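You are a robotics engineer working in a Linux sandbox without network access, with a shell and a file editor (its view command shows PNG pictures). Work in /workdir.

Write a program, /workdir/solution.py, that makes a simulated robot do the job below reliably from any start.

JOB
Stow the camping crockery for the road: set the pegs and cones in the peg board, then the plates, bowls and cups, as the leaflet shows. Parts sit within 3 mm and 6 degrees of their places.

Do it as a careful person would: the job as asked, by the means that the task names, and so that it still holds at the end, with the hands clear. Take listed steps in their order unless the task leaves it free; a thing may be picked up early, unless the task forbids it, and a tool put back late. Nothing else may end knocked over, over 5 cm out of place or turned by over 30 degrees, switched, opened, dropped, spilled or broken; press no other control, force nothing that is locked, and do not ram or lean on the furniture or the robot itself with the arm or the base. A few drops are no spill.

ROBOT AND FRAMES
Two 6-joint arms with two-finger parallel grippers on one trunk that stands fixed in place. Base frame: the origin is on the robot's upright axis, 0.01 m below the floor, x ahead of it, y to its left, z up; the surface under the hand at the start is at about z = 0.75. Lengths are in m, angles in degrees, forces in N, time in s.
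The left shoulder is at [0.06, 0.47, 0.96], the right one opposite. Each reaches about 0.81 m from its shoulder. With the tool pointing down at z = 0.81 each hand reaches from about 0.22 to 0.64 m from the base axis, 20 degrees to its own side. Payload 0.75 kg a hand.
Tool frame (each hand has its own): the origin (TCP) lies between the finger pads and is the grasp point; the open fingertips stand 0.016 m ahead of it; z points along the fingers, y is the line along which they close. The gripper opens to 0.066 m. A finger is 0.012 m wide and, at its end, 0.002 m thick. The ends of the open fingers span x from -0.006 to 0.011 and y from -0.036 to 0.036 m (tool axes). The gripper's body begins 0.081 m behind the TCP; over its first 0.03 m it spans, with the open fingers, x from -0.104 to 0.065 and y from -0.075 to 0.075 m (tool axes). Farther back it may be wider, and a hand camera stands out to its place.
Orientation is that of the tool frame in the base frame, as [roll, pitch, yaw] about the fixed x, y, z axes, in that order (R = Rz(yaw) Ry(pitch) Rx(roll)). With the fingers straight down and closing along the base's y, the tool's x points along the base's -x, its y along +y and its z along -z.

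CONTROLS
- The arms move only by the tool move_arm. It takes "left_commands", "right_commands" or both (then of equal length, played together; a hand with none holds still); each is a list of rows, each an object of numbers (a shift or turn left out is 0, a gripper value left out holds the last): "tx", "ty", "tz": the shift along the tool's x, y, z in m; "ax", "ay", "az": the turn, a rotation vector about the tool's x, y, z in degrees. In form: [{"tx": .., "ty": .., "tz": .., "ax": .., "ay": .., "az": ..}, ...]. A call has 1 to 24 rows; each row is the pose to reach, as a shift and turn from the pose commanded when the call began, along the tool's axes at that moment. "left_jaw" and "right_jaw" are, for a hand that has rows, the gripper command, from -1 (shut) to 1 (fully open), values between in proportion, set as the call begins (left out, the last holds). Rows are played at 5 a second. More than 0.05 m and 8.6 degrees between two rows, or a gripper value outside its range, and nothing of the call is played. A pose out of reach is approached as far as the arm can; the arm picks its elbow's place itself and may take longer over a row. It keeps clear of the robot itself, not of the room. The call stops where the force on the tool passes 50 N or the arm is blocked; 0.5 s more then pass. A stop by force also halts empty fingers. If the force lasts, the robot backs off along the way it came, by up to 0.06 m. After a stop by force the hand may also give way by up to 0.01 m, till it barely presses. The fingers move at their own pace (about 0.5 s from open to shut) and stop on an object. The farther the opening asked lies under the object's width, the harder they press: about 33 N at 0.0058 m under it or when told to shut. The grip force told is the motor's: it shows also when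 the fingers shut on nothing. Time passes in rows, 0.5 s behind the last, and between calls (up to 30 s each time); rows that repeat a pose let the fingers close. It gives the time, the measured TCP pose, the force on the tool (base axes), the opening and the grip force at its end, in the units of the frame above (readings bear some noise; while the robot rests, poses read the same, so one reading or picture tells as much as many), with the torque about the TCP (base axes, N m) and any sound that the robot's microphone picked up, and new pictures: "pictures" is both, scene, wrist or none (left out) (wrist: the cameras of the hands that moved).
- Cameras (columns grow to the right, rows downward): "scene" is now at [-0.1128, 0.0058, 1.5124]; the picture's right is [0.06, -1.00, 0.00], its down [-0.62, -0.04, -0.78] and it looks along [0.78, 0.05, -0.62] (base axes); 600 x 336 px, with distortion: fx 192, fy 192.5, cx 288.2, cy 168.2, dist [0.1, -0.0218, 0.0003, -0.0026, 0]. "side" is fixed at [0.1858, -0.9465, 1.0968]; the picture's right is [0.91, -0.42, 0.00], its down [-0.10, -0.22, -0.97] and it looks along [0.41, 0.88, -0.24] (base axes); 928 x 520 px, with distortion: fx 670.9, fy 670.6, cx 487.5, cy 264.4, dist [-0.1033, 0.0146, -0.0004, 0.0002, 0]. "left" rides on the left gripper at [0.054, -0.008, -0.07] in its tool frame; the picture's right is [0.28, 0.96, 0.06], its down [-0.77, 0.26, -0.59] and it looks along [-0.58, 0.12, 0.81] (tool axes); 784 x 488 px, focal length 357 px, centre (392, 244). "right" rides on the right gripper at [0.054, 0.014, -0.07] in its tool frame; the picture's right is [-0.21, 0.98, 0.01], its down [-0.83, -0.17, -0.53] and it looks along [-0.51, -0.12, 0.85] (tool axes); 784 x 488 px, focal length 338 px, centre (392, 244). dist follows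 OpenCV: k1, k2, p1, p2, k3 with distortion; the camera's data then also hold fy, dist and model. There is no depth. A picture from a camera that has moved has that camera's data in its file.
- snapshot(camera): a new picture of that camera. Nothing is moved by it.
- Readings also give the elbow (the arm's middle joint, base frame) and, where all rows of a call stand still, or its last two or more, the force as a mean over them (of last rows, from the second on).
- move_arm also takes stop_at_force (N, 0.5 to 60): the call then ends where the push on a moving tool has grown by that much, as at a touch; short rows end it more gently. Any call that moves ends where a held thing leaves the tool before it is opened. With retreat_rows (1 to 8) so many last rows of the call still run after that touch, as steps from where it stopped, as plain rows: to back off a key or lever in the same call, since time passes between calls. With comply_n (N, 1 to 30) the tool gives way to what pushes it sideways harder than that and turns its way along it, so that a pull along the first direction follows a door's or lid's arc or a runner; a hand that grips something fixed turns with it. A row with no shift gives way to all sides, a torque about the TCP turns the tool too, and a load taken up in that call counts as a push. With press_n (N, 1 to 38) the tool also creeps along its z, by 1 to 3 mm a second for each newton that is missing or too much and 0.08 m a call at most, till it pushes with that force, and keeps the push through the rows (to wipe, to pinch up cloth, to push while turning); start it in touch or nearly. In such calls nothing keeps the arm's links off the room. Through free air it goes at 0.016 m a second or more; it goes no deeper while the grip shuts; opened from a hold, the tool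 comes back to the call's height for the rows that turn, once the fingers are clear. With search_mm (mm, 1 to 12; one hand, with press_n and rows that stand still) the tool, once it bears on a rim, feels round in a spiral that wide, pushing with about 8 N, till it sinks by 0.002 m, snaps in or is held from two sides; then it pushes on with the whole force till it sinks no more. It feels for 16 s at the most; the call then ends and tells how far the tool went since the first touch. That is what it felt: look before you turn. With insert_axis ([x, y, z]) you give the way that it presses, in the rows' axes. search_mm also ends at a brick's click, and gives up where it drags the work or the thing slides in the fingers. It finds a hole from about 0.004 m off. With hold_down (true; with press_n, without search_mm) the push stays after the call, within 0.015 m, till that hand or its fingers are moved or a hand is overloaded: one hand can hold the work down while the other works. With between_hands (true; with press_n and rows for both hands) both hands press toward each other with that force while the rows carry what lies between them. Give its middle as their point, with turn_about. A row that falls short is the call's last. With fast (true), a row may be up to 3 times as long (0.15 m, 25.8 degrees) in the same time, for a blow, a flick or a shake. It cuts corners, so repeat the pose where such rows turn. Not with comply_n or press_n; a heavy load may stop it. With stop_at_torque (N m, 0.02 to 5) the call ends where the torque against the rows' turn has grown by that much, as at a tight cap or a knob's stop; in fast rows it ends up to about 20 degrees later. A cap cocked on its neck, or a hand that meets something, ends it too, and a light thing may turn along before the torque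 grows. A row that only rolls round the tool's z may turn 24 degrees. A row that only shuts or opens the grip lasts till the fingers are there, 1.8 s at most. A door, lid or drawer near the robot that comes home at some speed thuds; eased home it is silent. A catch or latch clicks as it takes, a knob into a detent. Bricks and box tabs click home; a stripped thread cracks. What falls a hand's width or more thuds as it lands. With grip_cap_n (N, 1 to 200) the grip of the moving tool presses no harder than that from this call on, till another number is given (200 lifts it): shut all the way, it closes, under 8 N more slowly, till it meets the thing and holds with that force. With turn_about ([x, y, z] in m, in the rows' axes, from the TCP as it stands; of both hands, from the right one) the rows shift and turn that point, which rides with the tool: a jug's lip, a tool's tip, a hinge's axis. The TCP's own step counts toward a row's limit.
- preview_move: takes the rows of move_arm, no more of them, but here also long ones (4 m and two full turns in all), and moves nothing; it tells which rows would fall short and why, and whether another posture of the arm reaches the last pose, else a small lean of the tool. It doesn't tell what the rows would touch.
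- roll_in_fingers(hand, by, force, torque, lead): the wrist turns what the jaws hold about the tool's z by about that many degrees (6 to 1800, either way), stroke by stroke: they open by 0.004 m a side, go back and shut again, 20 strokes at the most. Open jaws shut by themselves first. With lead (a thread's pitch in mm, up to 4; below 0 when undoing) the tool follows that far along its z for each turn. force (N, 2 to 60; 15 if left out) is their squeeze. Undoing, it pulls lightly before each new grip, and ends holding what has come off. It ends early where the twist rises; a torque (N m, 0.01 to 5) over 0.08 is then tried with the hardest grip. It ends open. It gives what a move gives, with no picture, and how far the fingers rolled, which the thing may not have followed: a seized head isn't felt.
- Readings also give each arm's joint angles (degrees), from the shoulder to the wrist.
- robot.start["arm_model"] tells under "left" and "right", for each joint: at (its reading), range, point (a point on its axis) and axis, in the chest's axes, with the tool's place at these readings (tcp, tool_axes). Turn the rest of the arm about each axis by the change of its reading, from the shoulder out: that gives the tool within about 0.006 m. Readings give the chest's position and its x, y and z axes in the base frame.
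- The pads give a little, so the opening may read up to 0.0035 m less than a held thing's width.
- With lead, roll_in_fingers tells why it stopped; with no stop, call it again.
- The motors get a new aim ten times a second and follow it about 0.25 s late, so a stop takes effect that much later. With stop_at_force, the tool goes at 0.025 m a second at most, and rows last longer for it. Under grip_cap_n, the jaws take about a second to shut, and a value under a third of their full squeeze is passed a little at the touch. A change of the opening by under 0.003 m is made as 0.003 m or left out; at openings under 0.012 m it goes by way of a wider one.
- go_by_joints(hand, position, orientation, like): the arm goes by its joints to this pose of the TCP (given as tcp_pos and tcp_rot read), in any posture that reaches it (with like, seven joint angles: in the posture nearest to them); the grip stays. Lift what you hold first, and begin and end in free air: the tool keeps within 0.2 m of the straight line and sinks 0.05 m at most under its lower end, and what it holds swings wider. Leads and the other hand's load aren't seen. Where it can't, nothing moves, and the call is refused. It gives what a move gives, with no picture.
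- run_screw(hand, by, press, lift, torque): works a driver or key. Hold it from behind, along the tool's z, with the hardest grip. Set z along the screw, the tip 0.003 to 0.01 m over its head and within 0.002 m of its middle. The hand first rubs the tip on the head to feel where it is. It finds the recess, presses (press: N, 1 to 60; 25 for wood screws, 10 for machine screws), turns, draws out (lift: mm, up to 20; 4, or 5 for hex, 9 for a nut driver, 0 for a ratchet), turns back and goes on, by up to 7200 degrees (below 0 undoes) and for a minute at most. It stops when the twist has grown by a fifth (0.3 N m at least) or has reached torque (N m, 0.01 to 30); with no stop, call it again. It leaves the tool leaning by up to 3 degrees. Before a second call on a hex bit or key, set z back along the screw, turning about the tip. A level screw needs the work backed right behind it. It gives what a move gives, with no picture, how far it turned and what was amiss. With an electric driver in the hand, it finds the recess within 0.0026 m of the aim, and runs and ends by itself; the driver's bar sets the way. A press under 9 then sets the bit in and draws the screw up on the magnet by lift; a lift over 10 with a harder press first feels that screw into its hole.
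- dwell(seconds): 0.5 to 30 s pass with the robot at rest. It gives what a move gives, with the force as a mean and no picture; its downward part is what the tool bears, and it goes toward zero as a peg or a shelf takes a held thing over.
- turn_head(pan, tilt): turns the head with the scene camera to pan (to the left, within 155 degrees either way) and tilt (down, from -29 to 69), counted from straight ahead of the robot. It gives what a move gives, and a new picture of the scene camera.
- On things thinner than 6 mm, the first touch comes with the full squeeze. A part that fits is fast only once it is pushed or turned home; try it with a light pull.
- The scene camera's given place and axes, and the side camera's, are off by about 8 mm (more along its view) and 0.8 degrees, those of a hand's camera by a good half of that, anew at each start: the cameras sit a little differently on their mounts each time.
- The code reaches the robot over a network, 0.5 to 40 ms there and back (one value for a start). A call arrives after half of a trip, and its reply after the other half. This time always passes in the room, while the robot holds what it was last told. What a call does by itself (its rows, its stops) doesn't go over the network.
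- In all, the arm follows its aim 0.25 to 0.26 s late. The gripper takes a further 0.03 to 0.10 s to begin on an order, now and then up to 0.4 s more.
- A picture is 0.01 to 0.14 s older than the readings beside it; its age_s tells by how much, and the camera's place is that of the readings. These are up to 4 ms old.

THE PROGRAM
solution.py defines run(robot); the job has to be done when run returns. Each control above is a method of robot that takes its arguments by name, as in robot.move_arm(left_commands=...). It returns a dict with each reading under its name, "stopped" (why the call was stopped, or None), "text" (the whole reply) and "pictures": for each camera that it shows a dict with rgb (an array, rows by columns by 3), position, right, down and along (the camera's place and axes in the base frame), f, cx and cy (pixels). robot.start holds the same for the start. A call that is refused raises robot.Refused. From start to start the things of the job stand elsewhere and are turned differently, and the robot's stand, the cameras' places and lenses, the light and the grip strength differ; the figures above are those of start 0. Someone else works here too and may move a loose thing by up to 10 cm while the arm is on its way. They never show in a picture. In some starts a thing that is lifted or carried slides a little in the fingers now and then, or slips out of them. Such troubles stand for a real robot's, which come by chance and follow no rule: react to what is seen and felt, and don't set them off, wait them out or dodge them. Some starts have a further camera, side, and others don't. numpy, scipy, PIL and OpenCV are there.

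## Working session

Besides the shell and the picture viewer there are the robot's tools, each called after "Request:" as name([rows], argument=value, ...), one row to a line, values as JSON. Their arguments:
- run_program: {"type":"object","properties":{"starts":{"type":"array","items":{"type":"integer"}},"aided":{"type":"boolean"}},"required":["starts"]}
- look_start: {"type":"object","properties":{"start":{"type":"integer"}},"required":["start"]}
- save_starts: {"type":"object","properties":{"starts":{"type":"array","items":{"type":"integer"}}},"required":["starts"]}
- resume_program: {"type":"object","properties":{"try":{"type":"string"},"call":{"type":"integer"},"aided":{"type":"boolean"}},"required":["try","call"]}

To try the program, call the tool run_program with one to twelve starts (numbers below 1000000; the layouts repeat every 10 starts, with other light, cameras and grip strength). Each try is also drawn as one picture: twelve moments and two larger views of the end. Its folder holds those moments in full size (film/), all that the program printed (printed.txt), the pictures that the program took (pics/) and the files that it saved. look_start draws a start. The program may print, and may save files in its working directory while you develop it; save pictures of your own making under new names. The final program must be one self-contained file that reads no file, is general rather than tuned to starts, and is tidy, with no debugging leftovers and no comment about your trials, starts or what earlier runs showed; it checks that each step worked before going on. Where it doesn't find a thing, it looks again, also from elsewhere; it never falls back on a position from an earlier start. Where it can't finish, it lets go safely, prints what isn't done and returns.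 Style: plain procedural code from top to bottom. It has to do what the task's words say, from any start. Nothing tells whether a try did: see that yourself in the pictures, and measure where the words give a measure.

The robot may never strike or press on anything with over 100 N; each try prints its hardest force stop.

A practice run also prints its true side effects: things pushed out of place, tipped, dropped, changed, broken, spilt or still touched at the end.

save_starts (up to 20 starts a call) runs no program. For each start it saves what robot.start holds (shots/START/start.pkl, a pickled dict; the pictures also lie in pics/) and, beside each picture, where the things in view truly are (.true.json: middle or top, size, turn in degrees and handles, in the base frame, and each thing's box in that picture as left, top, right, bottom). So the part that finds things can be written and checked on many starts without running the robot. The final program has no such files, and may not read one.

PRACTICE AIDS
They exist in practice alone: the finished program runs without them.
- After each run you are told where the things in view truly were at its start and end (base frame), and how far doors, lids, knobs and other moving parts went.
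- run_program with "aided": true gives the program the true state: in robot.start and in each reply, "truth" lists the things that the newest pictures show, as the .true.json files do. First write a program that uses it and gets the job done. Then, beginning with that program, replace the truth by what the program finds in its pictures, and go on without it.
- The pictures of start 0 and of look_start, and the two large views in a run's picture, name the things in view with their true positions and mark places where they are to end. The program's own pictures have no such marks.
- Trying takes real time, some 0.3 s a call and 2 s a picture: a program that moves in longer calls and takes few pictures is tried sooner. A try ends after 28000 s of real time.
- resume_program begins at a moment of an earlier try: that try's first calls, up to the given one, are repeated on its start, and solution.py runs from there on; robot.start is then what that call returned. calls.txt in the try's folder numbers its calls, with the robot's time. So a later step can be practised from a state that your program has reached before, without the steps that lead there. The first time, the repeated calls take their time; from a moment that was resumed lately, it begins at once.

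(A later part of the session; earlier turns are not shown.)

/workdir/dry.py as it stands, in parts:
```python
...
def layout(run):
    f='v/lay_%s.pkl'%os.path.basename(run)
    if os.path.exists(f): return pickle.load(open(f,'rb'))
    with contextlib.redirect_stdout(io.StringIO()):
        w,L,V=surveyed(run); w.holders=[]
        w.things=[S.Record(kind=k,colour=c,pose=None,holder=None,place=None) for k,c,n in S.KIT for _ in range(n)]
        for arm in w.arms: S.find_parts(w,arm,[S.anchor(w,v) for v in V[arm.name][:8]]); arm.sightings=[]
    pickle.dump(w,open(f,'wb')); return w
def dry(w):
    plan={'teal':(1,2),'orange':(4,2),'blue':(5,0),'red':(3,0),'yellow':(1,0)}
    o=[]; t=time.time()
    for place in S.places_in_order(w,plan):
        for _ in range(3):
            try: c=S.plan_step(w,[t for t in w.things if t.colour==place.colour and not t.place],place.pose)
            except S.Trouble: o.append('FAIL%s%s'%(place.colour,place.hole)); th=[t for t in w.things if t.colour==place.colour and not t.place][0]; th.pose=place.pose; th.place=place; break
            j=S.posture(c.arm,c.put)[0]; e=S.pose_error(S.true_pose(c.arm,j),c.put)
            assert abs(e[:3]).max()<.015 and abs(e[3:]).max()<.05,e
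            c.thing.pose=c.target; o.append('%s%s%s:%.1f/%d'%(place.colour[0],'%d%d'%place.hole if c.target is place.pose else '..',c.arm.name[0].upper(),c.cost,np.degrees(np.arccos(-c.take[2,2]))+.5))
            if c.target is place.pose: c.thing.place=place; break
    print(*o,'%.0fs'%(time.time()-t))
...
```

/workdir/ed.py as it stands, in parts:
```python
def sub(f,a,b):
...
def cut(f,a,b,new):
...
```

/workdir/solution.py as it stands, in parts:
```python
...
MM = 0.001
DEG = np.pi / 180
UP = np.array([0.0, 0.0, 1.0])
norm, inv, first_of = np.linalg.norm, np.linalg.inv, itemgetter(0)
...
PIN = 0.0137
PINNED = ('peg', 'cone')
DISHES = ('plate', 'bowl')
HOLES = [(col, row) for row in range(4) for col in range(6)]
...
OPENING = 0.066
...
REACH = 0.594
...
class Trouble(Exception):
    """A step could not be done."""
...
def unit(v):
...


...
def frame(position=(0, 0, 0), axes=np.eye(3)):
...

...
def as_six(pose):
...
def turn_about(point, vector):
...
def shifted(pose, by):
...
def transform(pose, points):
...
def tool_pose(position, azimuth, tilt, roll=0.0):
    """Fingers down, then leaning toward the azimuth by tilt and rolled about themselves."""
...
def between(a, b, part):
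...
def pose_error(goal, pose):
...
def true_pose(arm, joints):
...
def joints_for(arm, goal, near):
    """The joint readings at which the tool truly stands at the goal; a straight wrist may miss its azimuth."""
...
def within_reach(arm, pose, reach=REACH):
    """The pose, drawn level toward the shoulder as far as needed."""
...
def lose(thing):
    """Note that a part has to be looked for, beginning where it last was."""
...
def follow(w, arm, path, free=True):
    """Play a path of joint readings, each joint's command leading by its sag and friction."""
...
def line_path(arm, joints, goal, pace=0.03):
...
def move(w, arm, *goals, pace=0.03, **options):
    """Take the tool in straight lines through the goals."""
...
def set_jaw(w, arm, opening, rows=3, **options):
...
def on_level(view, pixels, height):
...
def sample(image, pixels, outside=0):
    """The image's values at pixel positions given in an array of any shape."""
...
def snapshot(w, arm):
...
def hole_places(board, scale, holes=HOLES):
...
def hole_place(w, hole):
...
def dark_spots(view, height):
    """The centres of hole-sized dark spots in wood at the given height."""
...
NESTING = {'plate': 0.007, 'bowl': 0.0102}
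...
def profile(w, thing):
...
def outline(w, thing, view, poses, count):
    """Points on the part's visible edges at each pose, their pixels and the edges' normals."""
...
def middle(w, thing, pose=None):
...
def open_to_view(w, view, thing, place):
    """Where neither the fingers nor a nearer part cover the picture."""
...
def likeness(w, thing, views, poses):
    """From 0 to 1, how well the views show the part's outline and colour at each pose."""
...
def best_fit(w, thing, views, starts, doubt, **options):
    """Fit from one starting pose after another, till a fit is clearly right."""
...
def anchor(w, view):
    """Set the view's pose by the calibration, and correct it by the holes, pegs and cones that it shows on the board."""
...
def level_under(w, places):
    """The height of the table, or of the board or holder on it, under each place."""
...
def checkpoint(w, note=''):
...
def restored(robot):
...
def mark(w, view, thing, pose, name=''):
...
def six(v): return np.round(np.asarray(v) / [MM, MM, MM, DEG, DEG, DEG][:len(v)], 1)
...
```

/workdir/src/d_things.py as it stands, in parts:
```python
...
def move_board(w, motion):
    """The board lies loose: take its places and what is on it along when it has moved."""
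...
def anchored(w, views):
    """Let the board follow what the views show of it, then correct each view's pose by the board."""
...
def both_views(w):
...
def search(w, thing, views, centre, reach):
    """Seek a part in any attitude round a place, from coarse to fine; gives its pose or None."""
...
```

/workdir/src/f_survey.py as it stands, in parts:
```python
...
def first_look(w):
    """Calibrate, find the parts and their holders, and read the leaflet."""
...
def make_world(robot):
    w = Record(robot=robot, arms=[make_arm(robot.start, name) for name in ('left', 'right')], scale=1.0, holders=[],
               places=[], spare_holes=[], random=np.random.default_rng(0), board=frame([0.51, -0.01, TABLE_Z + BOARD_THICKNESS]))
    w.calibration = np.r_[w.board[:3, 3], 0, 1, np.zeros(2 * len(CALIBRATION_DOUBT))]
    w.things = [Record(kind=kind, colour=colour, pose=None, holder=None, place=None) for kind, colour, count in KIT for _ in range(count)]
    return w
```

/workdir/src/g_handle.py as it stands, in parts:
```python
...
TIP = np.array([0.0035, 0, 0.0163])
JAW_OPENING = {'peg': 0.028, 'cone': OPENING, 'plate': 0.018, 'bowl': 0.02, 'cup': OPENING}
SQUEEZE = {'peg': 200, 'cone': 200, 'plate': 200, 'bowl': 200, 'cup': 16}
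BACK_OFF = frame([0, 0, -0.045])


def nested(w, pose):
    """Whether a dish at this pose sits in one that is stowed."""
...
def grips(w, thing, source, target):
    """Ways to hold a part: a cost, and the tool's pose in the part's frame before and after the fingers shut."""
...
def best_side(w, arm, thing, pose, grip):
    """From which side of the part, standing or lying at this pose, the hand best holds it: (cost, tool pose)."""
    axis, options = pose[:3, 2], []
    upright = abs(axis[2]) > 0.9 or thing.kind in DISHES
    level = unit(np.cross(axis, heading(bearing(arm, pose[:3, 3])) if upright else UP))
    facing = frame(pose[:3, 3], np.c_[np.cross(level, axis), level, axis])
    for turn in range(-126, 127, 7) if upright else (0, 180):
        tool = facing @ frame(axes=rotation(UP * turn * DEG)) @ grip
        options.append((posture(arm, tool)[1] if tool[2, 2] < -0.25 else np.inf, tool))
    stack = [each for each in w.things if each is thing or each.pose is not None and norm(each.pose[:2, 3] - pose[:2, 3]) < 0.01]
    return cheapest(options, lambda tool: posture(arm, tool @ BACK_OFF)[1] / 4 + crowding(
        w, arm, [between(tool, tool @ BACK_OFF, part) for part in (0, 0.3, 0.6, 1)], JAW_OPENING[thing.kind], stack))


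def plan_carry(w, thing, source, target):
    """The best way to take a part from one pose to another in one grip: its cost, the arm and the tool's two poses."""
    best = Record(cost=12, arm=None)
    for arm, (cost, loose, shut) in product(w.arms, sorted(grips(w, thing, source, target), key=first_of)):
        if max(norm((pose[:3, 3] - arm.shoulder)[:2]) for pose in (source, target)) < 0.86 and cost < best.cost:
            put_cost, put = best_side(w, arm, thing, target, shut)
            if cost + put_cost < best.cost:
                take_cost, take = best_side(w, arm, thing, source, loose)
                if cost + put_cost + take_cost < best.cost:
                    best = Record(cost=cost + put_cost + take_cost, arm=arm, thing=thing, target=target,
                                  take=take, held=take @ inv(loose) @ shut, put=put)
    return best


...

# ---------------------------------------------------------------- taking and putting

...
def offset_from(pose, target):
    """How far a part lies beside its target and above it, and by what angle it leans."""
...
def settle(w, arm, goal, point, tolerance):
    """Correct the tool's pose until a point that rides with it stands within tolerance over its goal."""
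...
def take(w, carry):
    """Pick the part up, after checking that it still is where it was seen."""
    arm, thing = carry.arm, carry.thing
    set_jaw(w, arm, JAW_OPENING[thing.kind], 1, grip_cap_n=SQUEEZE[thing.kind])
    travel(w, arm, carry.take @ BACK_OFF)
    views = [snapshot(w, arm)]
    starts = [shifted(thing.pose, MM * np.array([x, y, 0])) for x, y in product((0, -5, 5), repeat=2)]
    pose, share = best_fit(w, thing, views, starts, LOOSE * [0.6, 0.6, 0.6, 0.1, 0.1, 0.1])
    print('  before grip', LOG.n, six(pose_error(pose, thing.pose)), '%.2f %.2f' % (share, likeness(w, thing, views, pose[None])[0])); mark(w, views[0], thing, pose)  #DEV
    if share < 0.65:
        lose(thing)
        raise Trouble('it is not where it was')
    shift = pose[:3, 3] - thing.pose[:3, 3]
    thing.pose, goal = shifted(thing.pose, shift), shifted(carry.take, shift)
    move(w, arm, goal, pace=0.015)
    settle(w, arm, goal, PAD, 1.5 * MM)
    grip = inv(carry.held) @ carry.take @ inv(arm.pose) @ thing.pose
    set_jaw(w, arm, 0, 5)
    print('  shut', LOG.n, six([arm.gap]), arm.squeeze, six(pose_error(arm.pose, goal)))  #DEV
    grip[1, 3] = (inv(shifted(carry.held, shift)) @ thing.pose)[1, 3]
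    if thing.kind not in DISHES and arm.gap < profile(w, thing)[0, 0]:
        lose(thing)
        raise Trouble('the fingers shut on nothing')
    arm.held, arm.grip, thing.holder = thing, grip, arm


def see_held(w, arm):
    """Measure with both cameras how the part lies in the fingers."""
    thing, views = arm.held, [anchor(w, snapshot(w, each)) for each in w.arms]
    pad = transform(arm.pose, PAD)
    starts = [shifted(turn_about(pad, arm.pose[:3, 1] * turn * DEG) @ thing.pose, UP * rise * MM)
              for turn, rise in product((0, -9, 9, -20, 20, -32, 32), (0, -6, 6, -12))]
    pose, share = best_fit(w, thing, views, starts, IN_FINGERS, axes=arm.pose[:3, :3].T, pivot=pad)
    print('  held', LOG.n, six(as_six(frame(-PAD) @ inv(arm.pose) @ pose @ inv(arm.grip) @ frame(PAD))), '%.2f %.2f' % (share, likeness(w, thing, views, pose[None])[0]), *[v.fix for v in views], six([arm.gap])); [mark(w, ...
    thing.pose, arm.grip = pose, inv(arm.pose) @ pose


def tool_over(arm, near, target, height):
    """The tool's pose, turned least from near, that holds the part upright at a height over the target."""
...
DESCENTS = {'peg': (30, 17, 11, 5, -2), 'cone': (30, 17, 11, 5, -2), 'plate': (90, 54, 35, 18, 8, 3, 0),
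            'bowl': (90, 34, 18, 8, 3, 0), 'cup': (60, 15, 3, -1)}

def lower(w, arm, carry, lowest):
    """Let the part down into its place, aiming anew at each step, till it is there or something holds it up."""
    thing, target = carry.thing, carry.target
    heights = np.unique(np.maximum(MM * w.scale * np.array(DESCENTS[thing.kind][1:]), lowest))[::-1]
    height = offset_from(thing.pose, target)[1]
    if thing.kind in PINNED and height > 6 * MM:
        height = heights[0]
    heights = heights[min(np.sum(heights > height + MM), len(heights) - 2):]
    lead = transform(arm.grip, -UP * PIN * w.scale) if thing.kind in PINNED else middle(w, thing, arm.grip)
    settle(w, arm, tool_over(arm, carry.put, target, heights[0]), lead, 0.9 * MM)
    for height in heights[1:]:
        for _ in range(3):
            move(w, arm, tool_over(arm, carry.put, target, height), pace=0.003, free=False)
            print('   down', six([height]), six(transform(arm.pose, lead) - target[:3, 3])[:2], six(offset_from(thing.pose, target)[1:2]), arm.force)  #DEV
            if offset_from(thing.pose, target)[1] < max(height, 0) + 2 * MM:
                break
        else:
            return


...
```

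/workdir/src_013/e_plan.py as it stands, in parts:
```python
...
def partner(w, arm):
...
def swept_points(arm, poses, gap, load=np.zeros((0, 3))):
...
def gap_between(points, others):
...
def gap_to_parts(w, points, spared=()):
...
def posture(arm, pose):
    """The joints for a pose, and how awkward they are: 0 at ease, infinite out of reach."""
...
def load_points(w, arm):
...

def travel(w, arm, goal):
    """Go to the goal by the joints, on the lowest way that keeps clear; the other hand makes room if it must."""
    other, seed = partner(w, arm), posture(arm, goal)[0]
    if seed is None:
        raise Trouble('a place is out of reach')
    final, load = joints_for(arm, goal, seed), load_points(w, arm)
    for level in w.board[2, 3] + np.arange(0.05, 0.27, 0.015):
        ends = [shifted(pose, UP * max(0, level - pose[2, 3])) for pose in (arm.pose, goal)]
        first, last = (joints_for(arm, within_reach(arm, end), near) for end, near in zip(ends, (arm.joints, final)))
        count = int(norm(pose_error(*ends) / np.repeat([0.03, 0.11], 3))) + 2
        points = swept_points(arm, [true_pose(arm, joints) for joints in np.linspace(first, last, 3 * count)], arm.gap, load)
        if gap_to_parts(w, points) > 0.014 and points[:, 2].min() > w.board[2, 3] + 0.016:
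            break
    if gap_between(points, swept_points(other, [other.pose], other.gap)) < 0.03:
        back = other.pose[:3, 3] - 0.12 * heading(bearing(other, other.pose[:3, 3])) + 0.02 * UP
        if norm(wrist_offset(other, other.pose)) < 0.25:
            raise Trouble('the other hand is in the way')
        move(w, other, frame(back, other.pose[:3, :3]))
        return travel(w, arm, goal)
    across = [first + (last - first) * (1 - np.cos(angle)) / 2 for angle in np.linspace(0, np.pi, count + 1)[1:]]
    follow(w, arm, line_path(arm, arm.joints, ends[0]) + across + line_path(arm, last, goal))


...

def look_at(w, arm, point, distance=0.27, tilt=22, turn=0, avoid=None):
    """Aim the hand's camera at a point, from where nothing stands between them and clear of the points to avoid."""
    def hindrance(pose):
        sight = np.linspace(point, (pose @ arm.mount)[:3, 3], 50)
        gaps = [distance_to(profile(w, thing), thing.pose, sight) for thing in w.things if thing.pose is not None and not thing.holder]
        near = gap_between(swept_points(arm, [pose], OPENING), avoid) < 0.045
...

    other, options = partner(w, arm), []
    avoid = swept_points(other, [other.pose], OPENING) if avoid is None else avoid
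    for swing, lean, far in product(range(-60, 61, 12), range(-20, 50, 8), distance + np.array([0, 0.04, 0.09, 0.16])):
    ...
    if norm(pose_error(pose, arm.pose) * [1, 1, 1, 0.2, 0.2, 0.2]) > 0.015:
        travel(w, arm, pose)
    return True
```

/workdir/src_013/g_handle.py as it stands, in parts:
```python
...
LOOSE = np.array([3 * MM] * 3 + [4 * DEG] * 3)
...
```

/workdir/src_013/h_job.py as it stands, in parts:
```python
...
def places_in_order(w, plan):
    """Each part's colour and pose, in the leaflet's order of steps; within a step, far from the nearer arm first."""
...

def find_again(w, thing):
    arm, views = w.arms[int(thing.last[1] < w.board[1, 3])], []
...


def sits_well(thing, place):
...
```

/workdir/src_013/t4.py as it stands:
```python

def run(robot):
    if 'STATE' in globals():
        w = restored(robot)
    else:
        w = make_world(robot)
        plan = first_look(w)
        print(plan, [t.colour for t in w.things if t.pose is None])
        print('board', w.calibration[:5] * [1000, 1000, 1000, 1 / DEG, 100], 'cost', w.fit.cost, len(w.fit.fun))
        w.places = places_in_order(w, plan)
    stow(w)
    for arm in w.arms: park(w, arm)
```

View /workdir/v/a.png

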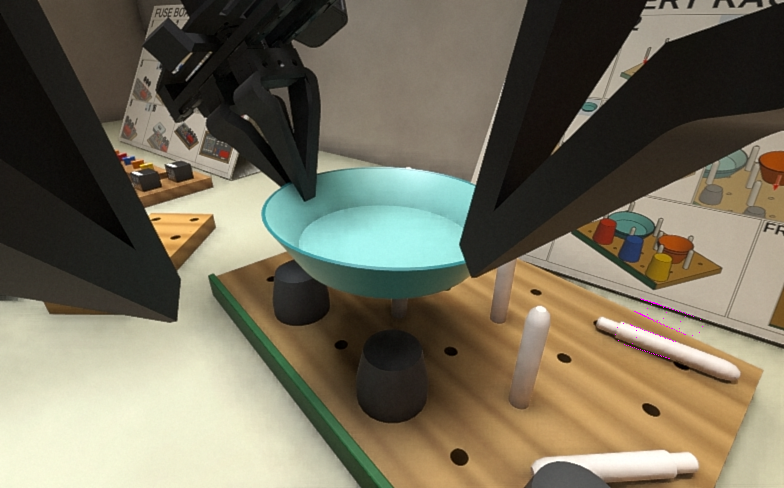

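```bash
cd /workdir && python3 - <<'E'
from ed import *
cut('src/e_plan.py','def travel(w, arm, goal):','def look_at(','''def route(w, arm, final):
    """A path to the final joints, on the lowest way that keeps clear of the parts."""
    goal, load = true_pose(arm, final), load_points(w, arm)
    for level in w.board[2, 3] + np.arange(0.05, 0.27, 0.015):
        ends = [shifted(pose, UP * max(0, level - pose[2, 3])) for pose in (arm.pose, goal)]
        first, last = (joints_for(arm, within_reach(arm, end), near) for end, near in zip(ends, (arm.joints, final)))
        count = int(norm(pose_error(*ends) / np.repeat([0.03, 0.11], 3))) + 2
        points = swept_points(arm, [true_pose(arm, joints) for joints in np.linspace(first, last, 3 * count)], arm.gap, load)
        if gap_to_parts(w, points) > 0.014 and points[:, 2].min() > w.board[2, 3] + 0.016:
            break
    across = [first + (last - first) * (1 - np.cos(angle)) / 2 for angle in np.linspace(0, np.pi, count + 1)[1:]]
    return line_path(arm, arm.joints, ends[0]) + across + line_path(arm, last, goal)


def park(w, arm, at_most=1.0):
    """Go to the hand's resting place, or at most so far toward it."""
    rest = tool_pose([0.32, 0.47 * arm.side, 1.03], 0, 0)
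    distance = norm(rest[:3, 3] - arm.pose[:3, 3])
    if distance > 0.03:
        follow(w, arm, route(w, arm, arm.joints + min(1, at_most / distance) * (posture(arm, rest)[0] - arm.joints)))


def travel(w, arm, goal, yielding=None):
    """Go to the goal; while the hands would meet, the yielding one (else the other one) first draws back."""
    other, seed = partner(w, arm), posture(arm, goal)[0]
    if seed is None:
        raise Trouble('a place is out of reach')
    for _ in range(6):
        path = route(w, arm, joints_for(arm, goal, seed))
        points = swept_points(arm, [true_pose(arm, joints) for joints in path], arm.gap, load_points(w, arm))
        if gap_between(points, swept_points(other, [other.pose], other.gap, load_points(w, other))) > 0.03:
            return follow(w, arm, path)
        park(w, yielding or other, 0.12)
    raise Trouble('the other hand is in the way')


''')
sub('src/e_plan.py',"avoid = swept_points(other, [other.pose], OPENING) if avoid is None else avoid","avoid = swept_points(other, [other.pose, *passing], OPENING, load_points(w, other))")
sub('src/e_plan.py',"turn=0, avoid=None):","turn=0, passing=()):")
sub('src/e_plan.py',"and clear of the points to avoid.","and clear of the other hand and the poses that it passes.")
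sub('src/e_plan.py',"        travel(w, arm, pose)\n","        travel(w, arm, pose, yielding=arm)\n")

g='src/g_handle.py'
sub(g,"range(-126, 127, 7) if upright","range(-175, 176, 7) if upright")
cut(g,'def plan_carry(','# ---------------------------------------------------------------- taking','''def plan_carry(w, thing, source, place):
    """The best way to take a part from a pose to a place in one grip: its cost, the arm and the tool's poses."""
    best, target = Record(cost=TOO_AWKWARD, arm=None), place.pose
    for arm, (cost, loose, shut) in product(w.arms, sorted(grips(w, thing, source, target), key=first_of)):
        if max(norm((pose[:3, 3] - arm.shoulder)[:2]) for pose in (source, target)) < 0.86 and cost < best.cost:
            put_cost, put = best_side(w, arm, thing, target, shut)
            if cost + put_cost < best.cost:
                take_cost, take = best_side(w, arm, thing, source, loose)
                if cost + put_cost + take_cost < best.cost:
                    best = Record(cost=cost + put_cost + take_cost, arm=arm, thing=thing, place=place,
                                  take=take, held=take @ inv(loose) @ shut, put=put)
    return best


def free_spare_holes(w):
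    return [spare for spare in w.spare_holes if gap_to_parts(w, spare.pose[None, :3, 3] + 0.01 * UP) > 0.029]


def plan_step(w, things, place):
    """The next carry that brings one of the parts to the place, or to a spare hole from which another grip does."""
    direct = min((plan_carry(w, thing, thing.pose, place) for thing in things), key=lambda carry: carry.cost)
    best = direct.cost if direct.arm else np.inf, direct
    for spare in free_spare_holes(w) if things[0].kind in PINNED else []:
        if best[0] > 5:
            onward = plan_carry(w, things[0], spare.pose, place)
            for thing in things if onward.arm else []:
                carry = plan_carry(w, thing, thing.pose, spare)
                if carry.arm:
                    best = min(best, (2.5 + max(carry.cost, onward.cost), carry), key=first_of)
    if not best[1].arm:
        raise Trouble('no grip takes it to its place')
    return best[1]


''')
sub(g,"BACK_OFF = frame([0, 0, -0.045])\n","BACK_OFF = frame([0, 0, -0.045])\nTOO_AWKWARD = 12\n")
sub(g,"if thing.kind not in DISHES and arm.gap < profile(w, thing)[0, 0]:","if arm.gap < (0.8 * MM if thing.kind in DISHES else profile(w, thing)[0, 0]):")
sub(g,"    arm.held, arm.grip, thing.holder = thing, grip, arm\n","    arm.held, arm.grip, arm.held_gap, thing.holder = thing, grip, arm.gap, arm\n")
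sub(g,'''how the part lies in the fingers."""
    thing, views = arm.held, [anchor(w, snapshot(w, each)) for each in w.arms]''','''how the part lies in the fingers; tells whether they could."""
    thing, views = arm.held, both_views(w)''')
sub(g,"    thing.pose, arm.grip = pose, inv(arm.pose) @ pose\n","    if share > 0.6:\n        thing.pose, arm.grip = pose, inv(arm.pose) @ pose\n    return share > 0.6\n")
cut(g,'def lower(w, arm, carry, lowest):',None,'''def release_height(w, carry):
    """How high over its place a dish has to be let go, so that the fingers don't touch the dish under it."""
    if carry.is_stack or not nested(w, carry.place.pose):
        return -np.inf
    foot, rim = profile(w, carry.thing)
    steepness = unit(rim - foot)[1]
    depth = (rim[1] - transform(inv(carry.arm.grip), TIP)[2]) / steepness
    return (depth + 1.5 * MM) / steepness - NESTING[carry.thing.kind] * w.scale


def lower(w, carry):
    """Let the part down into its place, aiming anew at each step, till it is there or something holds it up."""
    arm, thing, target = carry.arm, carry.thing, carry.place.pose
    heights = np.unique(np.maximum(MM * w.scale * np.array(DESCENTS[thing.kind][1:]), release_height(w, carry)))[::-1]
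    height = offset_from(thing.pose, target)[1]
    if thing.kind in PINNED and height > 6 * MM:
        height = heights[0]
    heights = heights[min(np.sum(heights > height + 3 * MM), len(heights) - 2):]
    lead = transform(arm.grip, -UP * PIN * w.scale) if thing.kind in PINNED else middle(w, thing, arm.grip)
    settle(w, arm, tool_over(arm, carry.put, target, heights[0]), lead, 0.9 * MM)
    for height in heights[1:]:
        for _ in range(3):
            move(w, arm, tool_over(arm, carry.put, target, height), pace=0.003, free=False)
            print('   down', six([height]), six(transform(arm.pose, lead) - target[:3, 3])[:2], six(offset_from(thing.pose, target)[1:2]), arm.force)  #DEV
            if offset_from(thing.pose, target)[1] < max(height, 0) + 2 * MM:
                break
        else:
            return


def has_slid(carry):
    """Whether the part, as it lies in the fingers now, needs the hand elsewhere than planned."""
    change = pose_error(tool_over(carry.arm, carry.put, carry.place.pose, 0), carry.put)
    return norm(change[:3]) > 0.012 or norm(change[3:]) > 8 * DEG


def bring_over(w, carry):
    arm, target = carry.arm, carry.place.pose
    move(w, arm, shifted(arm.pose, 0.025 * UP), pace=0.005, free=False)
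    if has_slid(carry):
        cost, side = best_side(w, arm, carry.thing, target, inv(arm.grip))
        print('  new side %.1f' % cost)  #DEV
        if cost > TOO_AWKWARD:
            raise Trouble('it lies askew in the fingers')
        carry.put = side
    travel(w, arm, within_reach(arm, tool_over(arm, carry.put, target, MM * DESCENTS[carry.thing.kind][0]), REACH - MM))


def watch(w, carry, turn=0):
    way = [between(carry.arm.pose, carry.put, 0.5), carry.put, carry.put @ BACK_OFF]
    look_at(w, partner(w, carry.arm), carry.place.pose[:3, 3] + 0.03 * UP, turn=turn, passing=way)


def is_down(w, carry, tolerance):
    beside, above, _ = offset_from(carry.thing.pose, carry.place.pose)
    print('  at', six(carry.thing.pose[:3, 3] - carry.place.pose[:3, 3]), 'lean %.1f' % (_ / DEG), six([release_height(w, carry)]))  #DEV
    low = above < max(release_height(w, carry) + 2.5 * MM, 4 * MM)
    return low and beside < (5 * MM if carry.thing.kind in PINNED else tolerance)


def put(w, carry):
    """Set the held part down at its place, watched by the other hand."""
    beside, above, lean = offset_from(carry.thing.pose, carry.place.pose)
    if np.hypot(beside, above) < 0.012 and lean < 10 * DEG:
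        carry.put = tool_over(carry.arm, carry.arm.pose, carry.place.pose, 0)
    else:
        bring_over(w, carry)
    watch(w, carry)
    turns = [36, -36]
    for tolerance in MM * np.array([0.7, 0.7, 0.9, 1.1, 1.3, 1.6, 2, 4]):
        while not see_held(w, carry.arm):
            if not turns:
                raise Trouble('it cannot be made out in the fingers')
            watch(w, carry, turns.pop())
        if is_down(w, carry, tolerance):
            return
        if has_slid(carry):
            bring_over(w, carry)
            watch(w, carry)
        else:
            lower(w, carry)
    raise Trouble('it does not go into its place')


def let_go(w, arm):
    """Open the fingers, draw back, and see where the part has come to rest."""
    thing = arm.held
    arm.held = thing.holder = None
    set_jaw(w, arm, JAW_OPENING[thing.kind], 3)
    move(w, arm, arm.pose @ BACK_OFF, pace=0.012)
    if thing.kind not in PINNED:
        look_at(w, arm, middle(w, thing), 0.23)
    views = both_views(w)
    starts = [shifted(frame(thing.pose[:3, 3]), MM * np.array([x, y, z])) for x, y, z in product((0, -3, 3), (0, -3, 3), (-1, -7))]
    thing.pose, share = best_fit(w, thing, views, starts, LOOSE)
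    print('  put', LOG.n, '%.2f %.2f' % (share, likeness(w, thing, views, thing.pose[None])[0]), *[v.fix for v in views]); [mark(w, v, thing, thing.pose) for v in views]  #DEV
    if share < 0.65:
        lose(thing)
        raise Trouble('it did not stay where it was put')


def rise(w, arm):
    """Get a hand up and out from between the parts."""
    if arm.pose[2, 3] < w.board[2, 3] + 0.1:
        back = arm.pose if arm.held else arm.pose @ BACK_OFF
        move(w, arm, back, shifted(back, UP * max(0, w.board[2, 3] + 0.12 - back[2, 3])), pace=0.012, free=False)


def carry_out(w, carry):
    """Take the part to its place; if it will not go there, set it back."""
    arm, source = carry.arm, Record(pose=carry.thing.pose)
    carry.is_stack = nested(w, source.pose)
    take(w, carry)
    for carry.place in (carry.place, carry.place, source):
        try:
            put(w, carry)
            break
        except Trouble as trouble:
            if not arm.held:
                raise
            print('TROUBLE held', LOG.n, trouble)  #DEV
            rise(w, arm)
            find_board(w, look_round(w, partner(w, arm), w.board[:3, 3]))
    else:
        travel(w, arm, within_reach(arm, shifted(carry.held, 0.04 * UP), REACH - MM))
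        points = transform(arm.pose, np.r_[load_points(w, arm), [TIP]])
        move(w, arm, shifted(arm.pose, -UP * min(0.04, (points[:, 2] - level_under(w, points)).min())), pace=0.004, free=False)
    let_go(w, arm)
''')

open('src/f_survey.py','a').write('''

# ---------------------------------------------------------------- looking again

def look_round(w, arm, point):
    """Views of a place from three sides, with the other hand out of the way."""
    other = partner(w, arm)
    if norm((other.pose[:3, 3] - point)[:2]) < 0.3:
        park(w, other, 0.3)
    return [snapshot(w, arm) for turn, tilt in ((-40, 25), (0, -5), (40, 25)) if look_at(w, arm, point, 0.3, tilt, turn)]


def find_board(w, views):
    """Find the board by its free holes, however far it has been pushed."""
    spots = np.reshape([spot for view in views for spot in on_level(view, dark_spots(view, w.board[2, 3]), w.board[2, 3])], (-1, 3))
    filled = [thing.place.hole for thing in w.things if thing.place]
    holes, best = hole_places(w.board, w.scale, [hole for hole in HOLES if hole not in filled]), (6, np.eye(4))
    for turn in range(-35, 36) if len(spots) else []:
        turning = turn_about(w.board[:3, 3], UP * turn * DEG)
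        shifts = (spots[:, None] - transform(turning, holes)).reshape(-1, 3)
        votes = cKDTree(shifts).query_ball_point(shifts, 0.003, return_length=True) - norm(shifts, axis=1) / 0.025 - abs(turn) / 10
        best = max(best, (votes.max(), shifted(turning, shifts[votes.argmax()])), key=first_of)
    print('  board', LOG.n, len(spots), best[0], six(pose_error(best[1] @ w.board, w.board)))  #DEV
    if norm(transform(best[1], holes) - holes, axis=1).max() > 0.005:
        move_board(w, best[1])
    return anchored(w, views)


def check_parts(w, views):
    """Measure anew the parts that at least two of the views show well; one that isn't there is lost."""
    for thing in w.things:
        if thing.pose is None or thing.holder:
            continue
        showing = []
        for view in views:
            _, pixels, normals = (each[0] for each in outline(w, thing, view, thing.pose[None], 40))
            shown = sample(open_to_view(w, view, thing, middle(w, thing)), pixels) @ norm(normals, axis=1) / (norm(normals, axis=1).sum() + 1)
            if shown > 0.55 and norm(view.pose[:3, 3] - thing.pose[:3, 3]) < 0.45:
                showing.append(view)
        if len(showing) > 1:
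            starts = [shifted(thing.pose, MM * np.array([x, y, 0])) for x, y in product((0, -5, 5), repeat=2)]
            pose, share = best_fit(w, thing, showing, starts, LOOSE)
            print('  check', thing.colour, thing.place and thing.place.hole, len(showing), six(pose[:3, 3] - (thing.place or thing).pose[:3, 3]), 'lean %.1f' % (np.arccos(pose[2, 2]) / DEG), '%.2f' % share)  #DEV
            if share > 0.75:
                thing.pose = pose
            elif share < 0.5:
                lose(thing)


def find_again(w, thing):
    """Look for a part round where it last was, then farther and farther off."""
    stations = [np.array([x, y, w.board[2, 3]]) for x in (0.4, 0.62) for y in np.arange(-0.4, 0.41, 0.2)]
    stations.sort(key=lambda station: norm(station - thing.last))
    for station in [np.r_[thing.last[:2], w.board[2, 3]]] + stations:
        views = anchored(w, look_round(w, w.arms[int(station[1] < 0)], station))
        check_parts(w, views)
        thing.pose = search(w, thing, views, station, 0.15) if len(views) > 1 else None
        if thing.pose is not None:
            [mark(w, v, thing, thing.pose, 'f%d' % i) for i, v in enumerate(views)]; print('  again', LOG.n, thing.colour, six(thing.pose[:3, 3] - thing.last), thing.pose[:3, 2])  #DEV
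            return
    thing.last = None
''')
sub('src/f_survey.py',"pose=None, holder=None, place=None) for","pose=None, holder=None, place=None, last=w.board[:3, 3])\n                for")

h='src/h_job.py'
cut(h,'def find_again(w, thing):',None,'''def sits_well(thing, place, tolerance):
    """Whether the part's foot and a point higher on its axis both lie within tolerance of their places."""
    misses = transform(thing.pose, np.outer([0, 0.03], UP)) - transform(place.pose, np.outer([0, 0.03], UP))
    return norm(misses * [1, 1, 0.67], axis=1).max() < tolerance and offset_from(thing.pose, place.pose)[2] < 4.5 * DEG


def is_filled(w, place):
    return any(thing.place is place for thing in w.things)


def fill(w, place, tolerance):
    """One try at bringing a part to the place."""
    for thing in w.things:
        if thing.pose is None and thing.last is not None:
            find_again(w, thing)
    things = [thing for thing in w.things if thing.colour == place.colour and not thing.place and thing.pose is not None]
    things = [thing for thing in things if offset_from(thing.pose, place.pose)[0] < 0.02] or things
    if not things:
        raise Trouble('the part was not found')
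    t0 = _tm.process_time()  #DEV
    carry = plan_step(w, things, place)
    print('CARRY', LOG.n, place.colour, place.hole, carry.arm.name, 'direct' if carry.place is place else 'relay', 'cost %.1f' % carry.cost, 'from', six(carry.thing.pose[:3, 3]), 'tilt %.0f' % (np.arccos(-carry.take[2, 2]) / DEG), 'cpu %.1f' % (_tm.process_time() - t0))  #DEV
    carry_out(w, carry)
    print('  REST', place.colour, six(carry.thing.pose[:3, 3] - carry.place.pose[:3, 3]), 'lean %.1f' % (offset_from(carry.thing.pose, carry.place.pose)[2] / DEG), 'board', six(as_six(w.board) - np.r_[w.calibration[:3], 0, 0, w.calibration[3]])[[0, 1, 5]])  #DEV
    if sits_well(carry.thing, place, tolerance):
        carry.thing.place = place


def stow(w):
    for place in w.places:
        for tolerance in MM * np.array([1.9, 1.9, 2.1, 2.4, 2.7, 3]):
            if is_filled(w, place):
                break
            checkpoint(w, place.colour)  #DEV
            try:
                fill(w, place, tolerance)
            except Trouble as trouble:
                print('TROUBLE', LOG.n, trouble)  #DEV
                for arm in w.arms:
                    if arm.held: raise SystemError('still held')
                    rise(w, arm)
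        if not is_filled(w, place): raise SystemError('not filled')
''')
open('src/t4.py','w').write('''

def run(robot):
    if 'STATE' in globals():
        w = restored(robot)
    else:
        w = make_world(robot)
        plan = first_look(w)
        print(plan, [t.colour for t in w.things if t.pose is None])
        print('board', w.calibration[:5] * [1000, 1000, 1000, 1 / DEG, 100], 'cost', w.fit.cost, len(w.fit.fun))
        w.places = places_in_order(w, plan)
        w.spare_holes = [Record(pose=frame(hole_place(w, (col, 0)))) for col in (2, 3, 1, 4)]
    stow(w)
    checkpoint(w, 'end')
    for arm in w.arms:
        check_parts(w, anchored(w, look_round(w, arm, hole_place(w, (2.5 - 1.2 * arm.side, 1.3)))))
    for arm in w.arms: park(w, arm)
    print('DONE', [t.colour for t in w.things if not t.place or not sits_well(t, t.place, 2.5 * MM)])
''')
E
grep -n "anchor(" src/[a-h]*.py; ./build.sh src/t4.py && python3 -m pyflakes solution.py 2>/dev/null | head; sed -i 's/,place.pose)$/,place)/; s/c.target is place.pose/c.place is place/g; s/c.thing.pose=c.target/c.thing.pose=c.place.pose/; s/\[S.anchor(w,v) for v in V\[arm.name\]\[:8\]\]/S.anchored(w,V[arm.name][:8])/; s/^    o=\[\]; t=time.time()/    o=[]; t=time.time(); w.spare_holes=[S.Record(pose=S.frame(S.hole_place(w,(c,0)))) for c in (2,3,1,4)]/' dry.py; python3 dry.py runs/013_start19
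```

```text
w23R:0.6/48 w03L:0.7/48 w21L:0.4/42 w01L:0.0/24 w..L:0.1/30 w43R:0.0/18 w..L:0.1/30 w32R:0.0/18 w..L:0.1/30 w52R:0.0/18 w..L:0.1/30 w41R:0.0/12 g10R:0.1/24 g30R:0.0/12 g50R:0.1/6 t12L:1.2/31 t12L:0.8/31 o42R:0.3/20 o42R:1.1/28 y10R:0.0/24 r30R:0.0/12 b50R:0.0/12 17s
```

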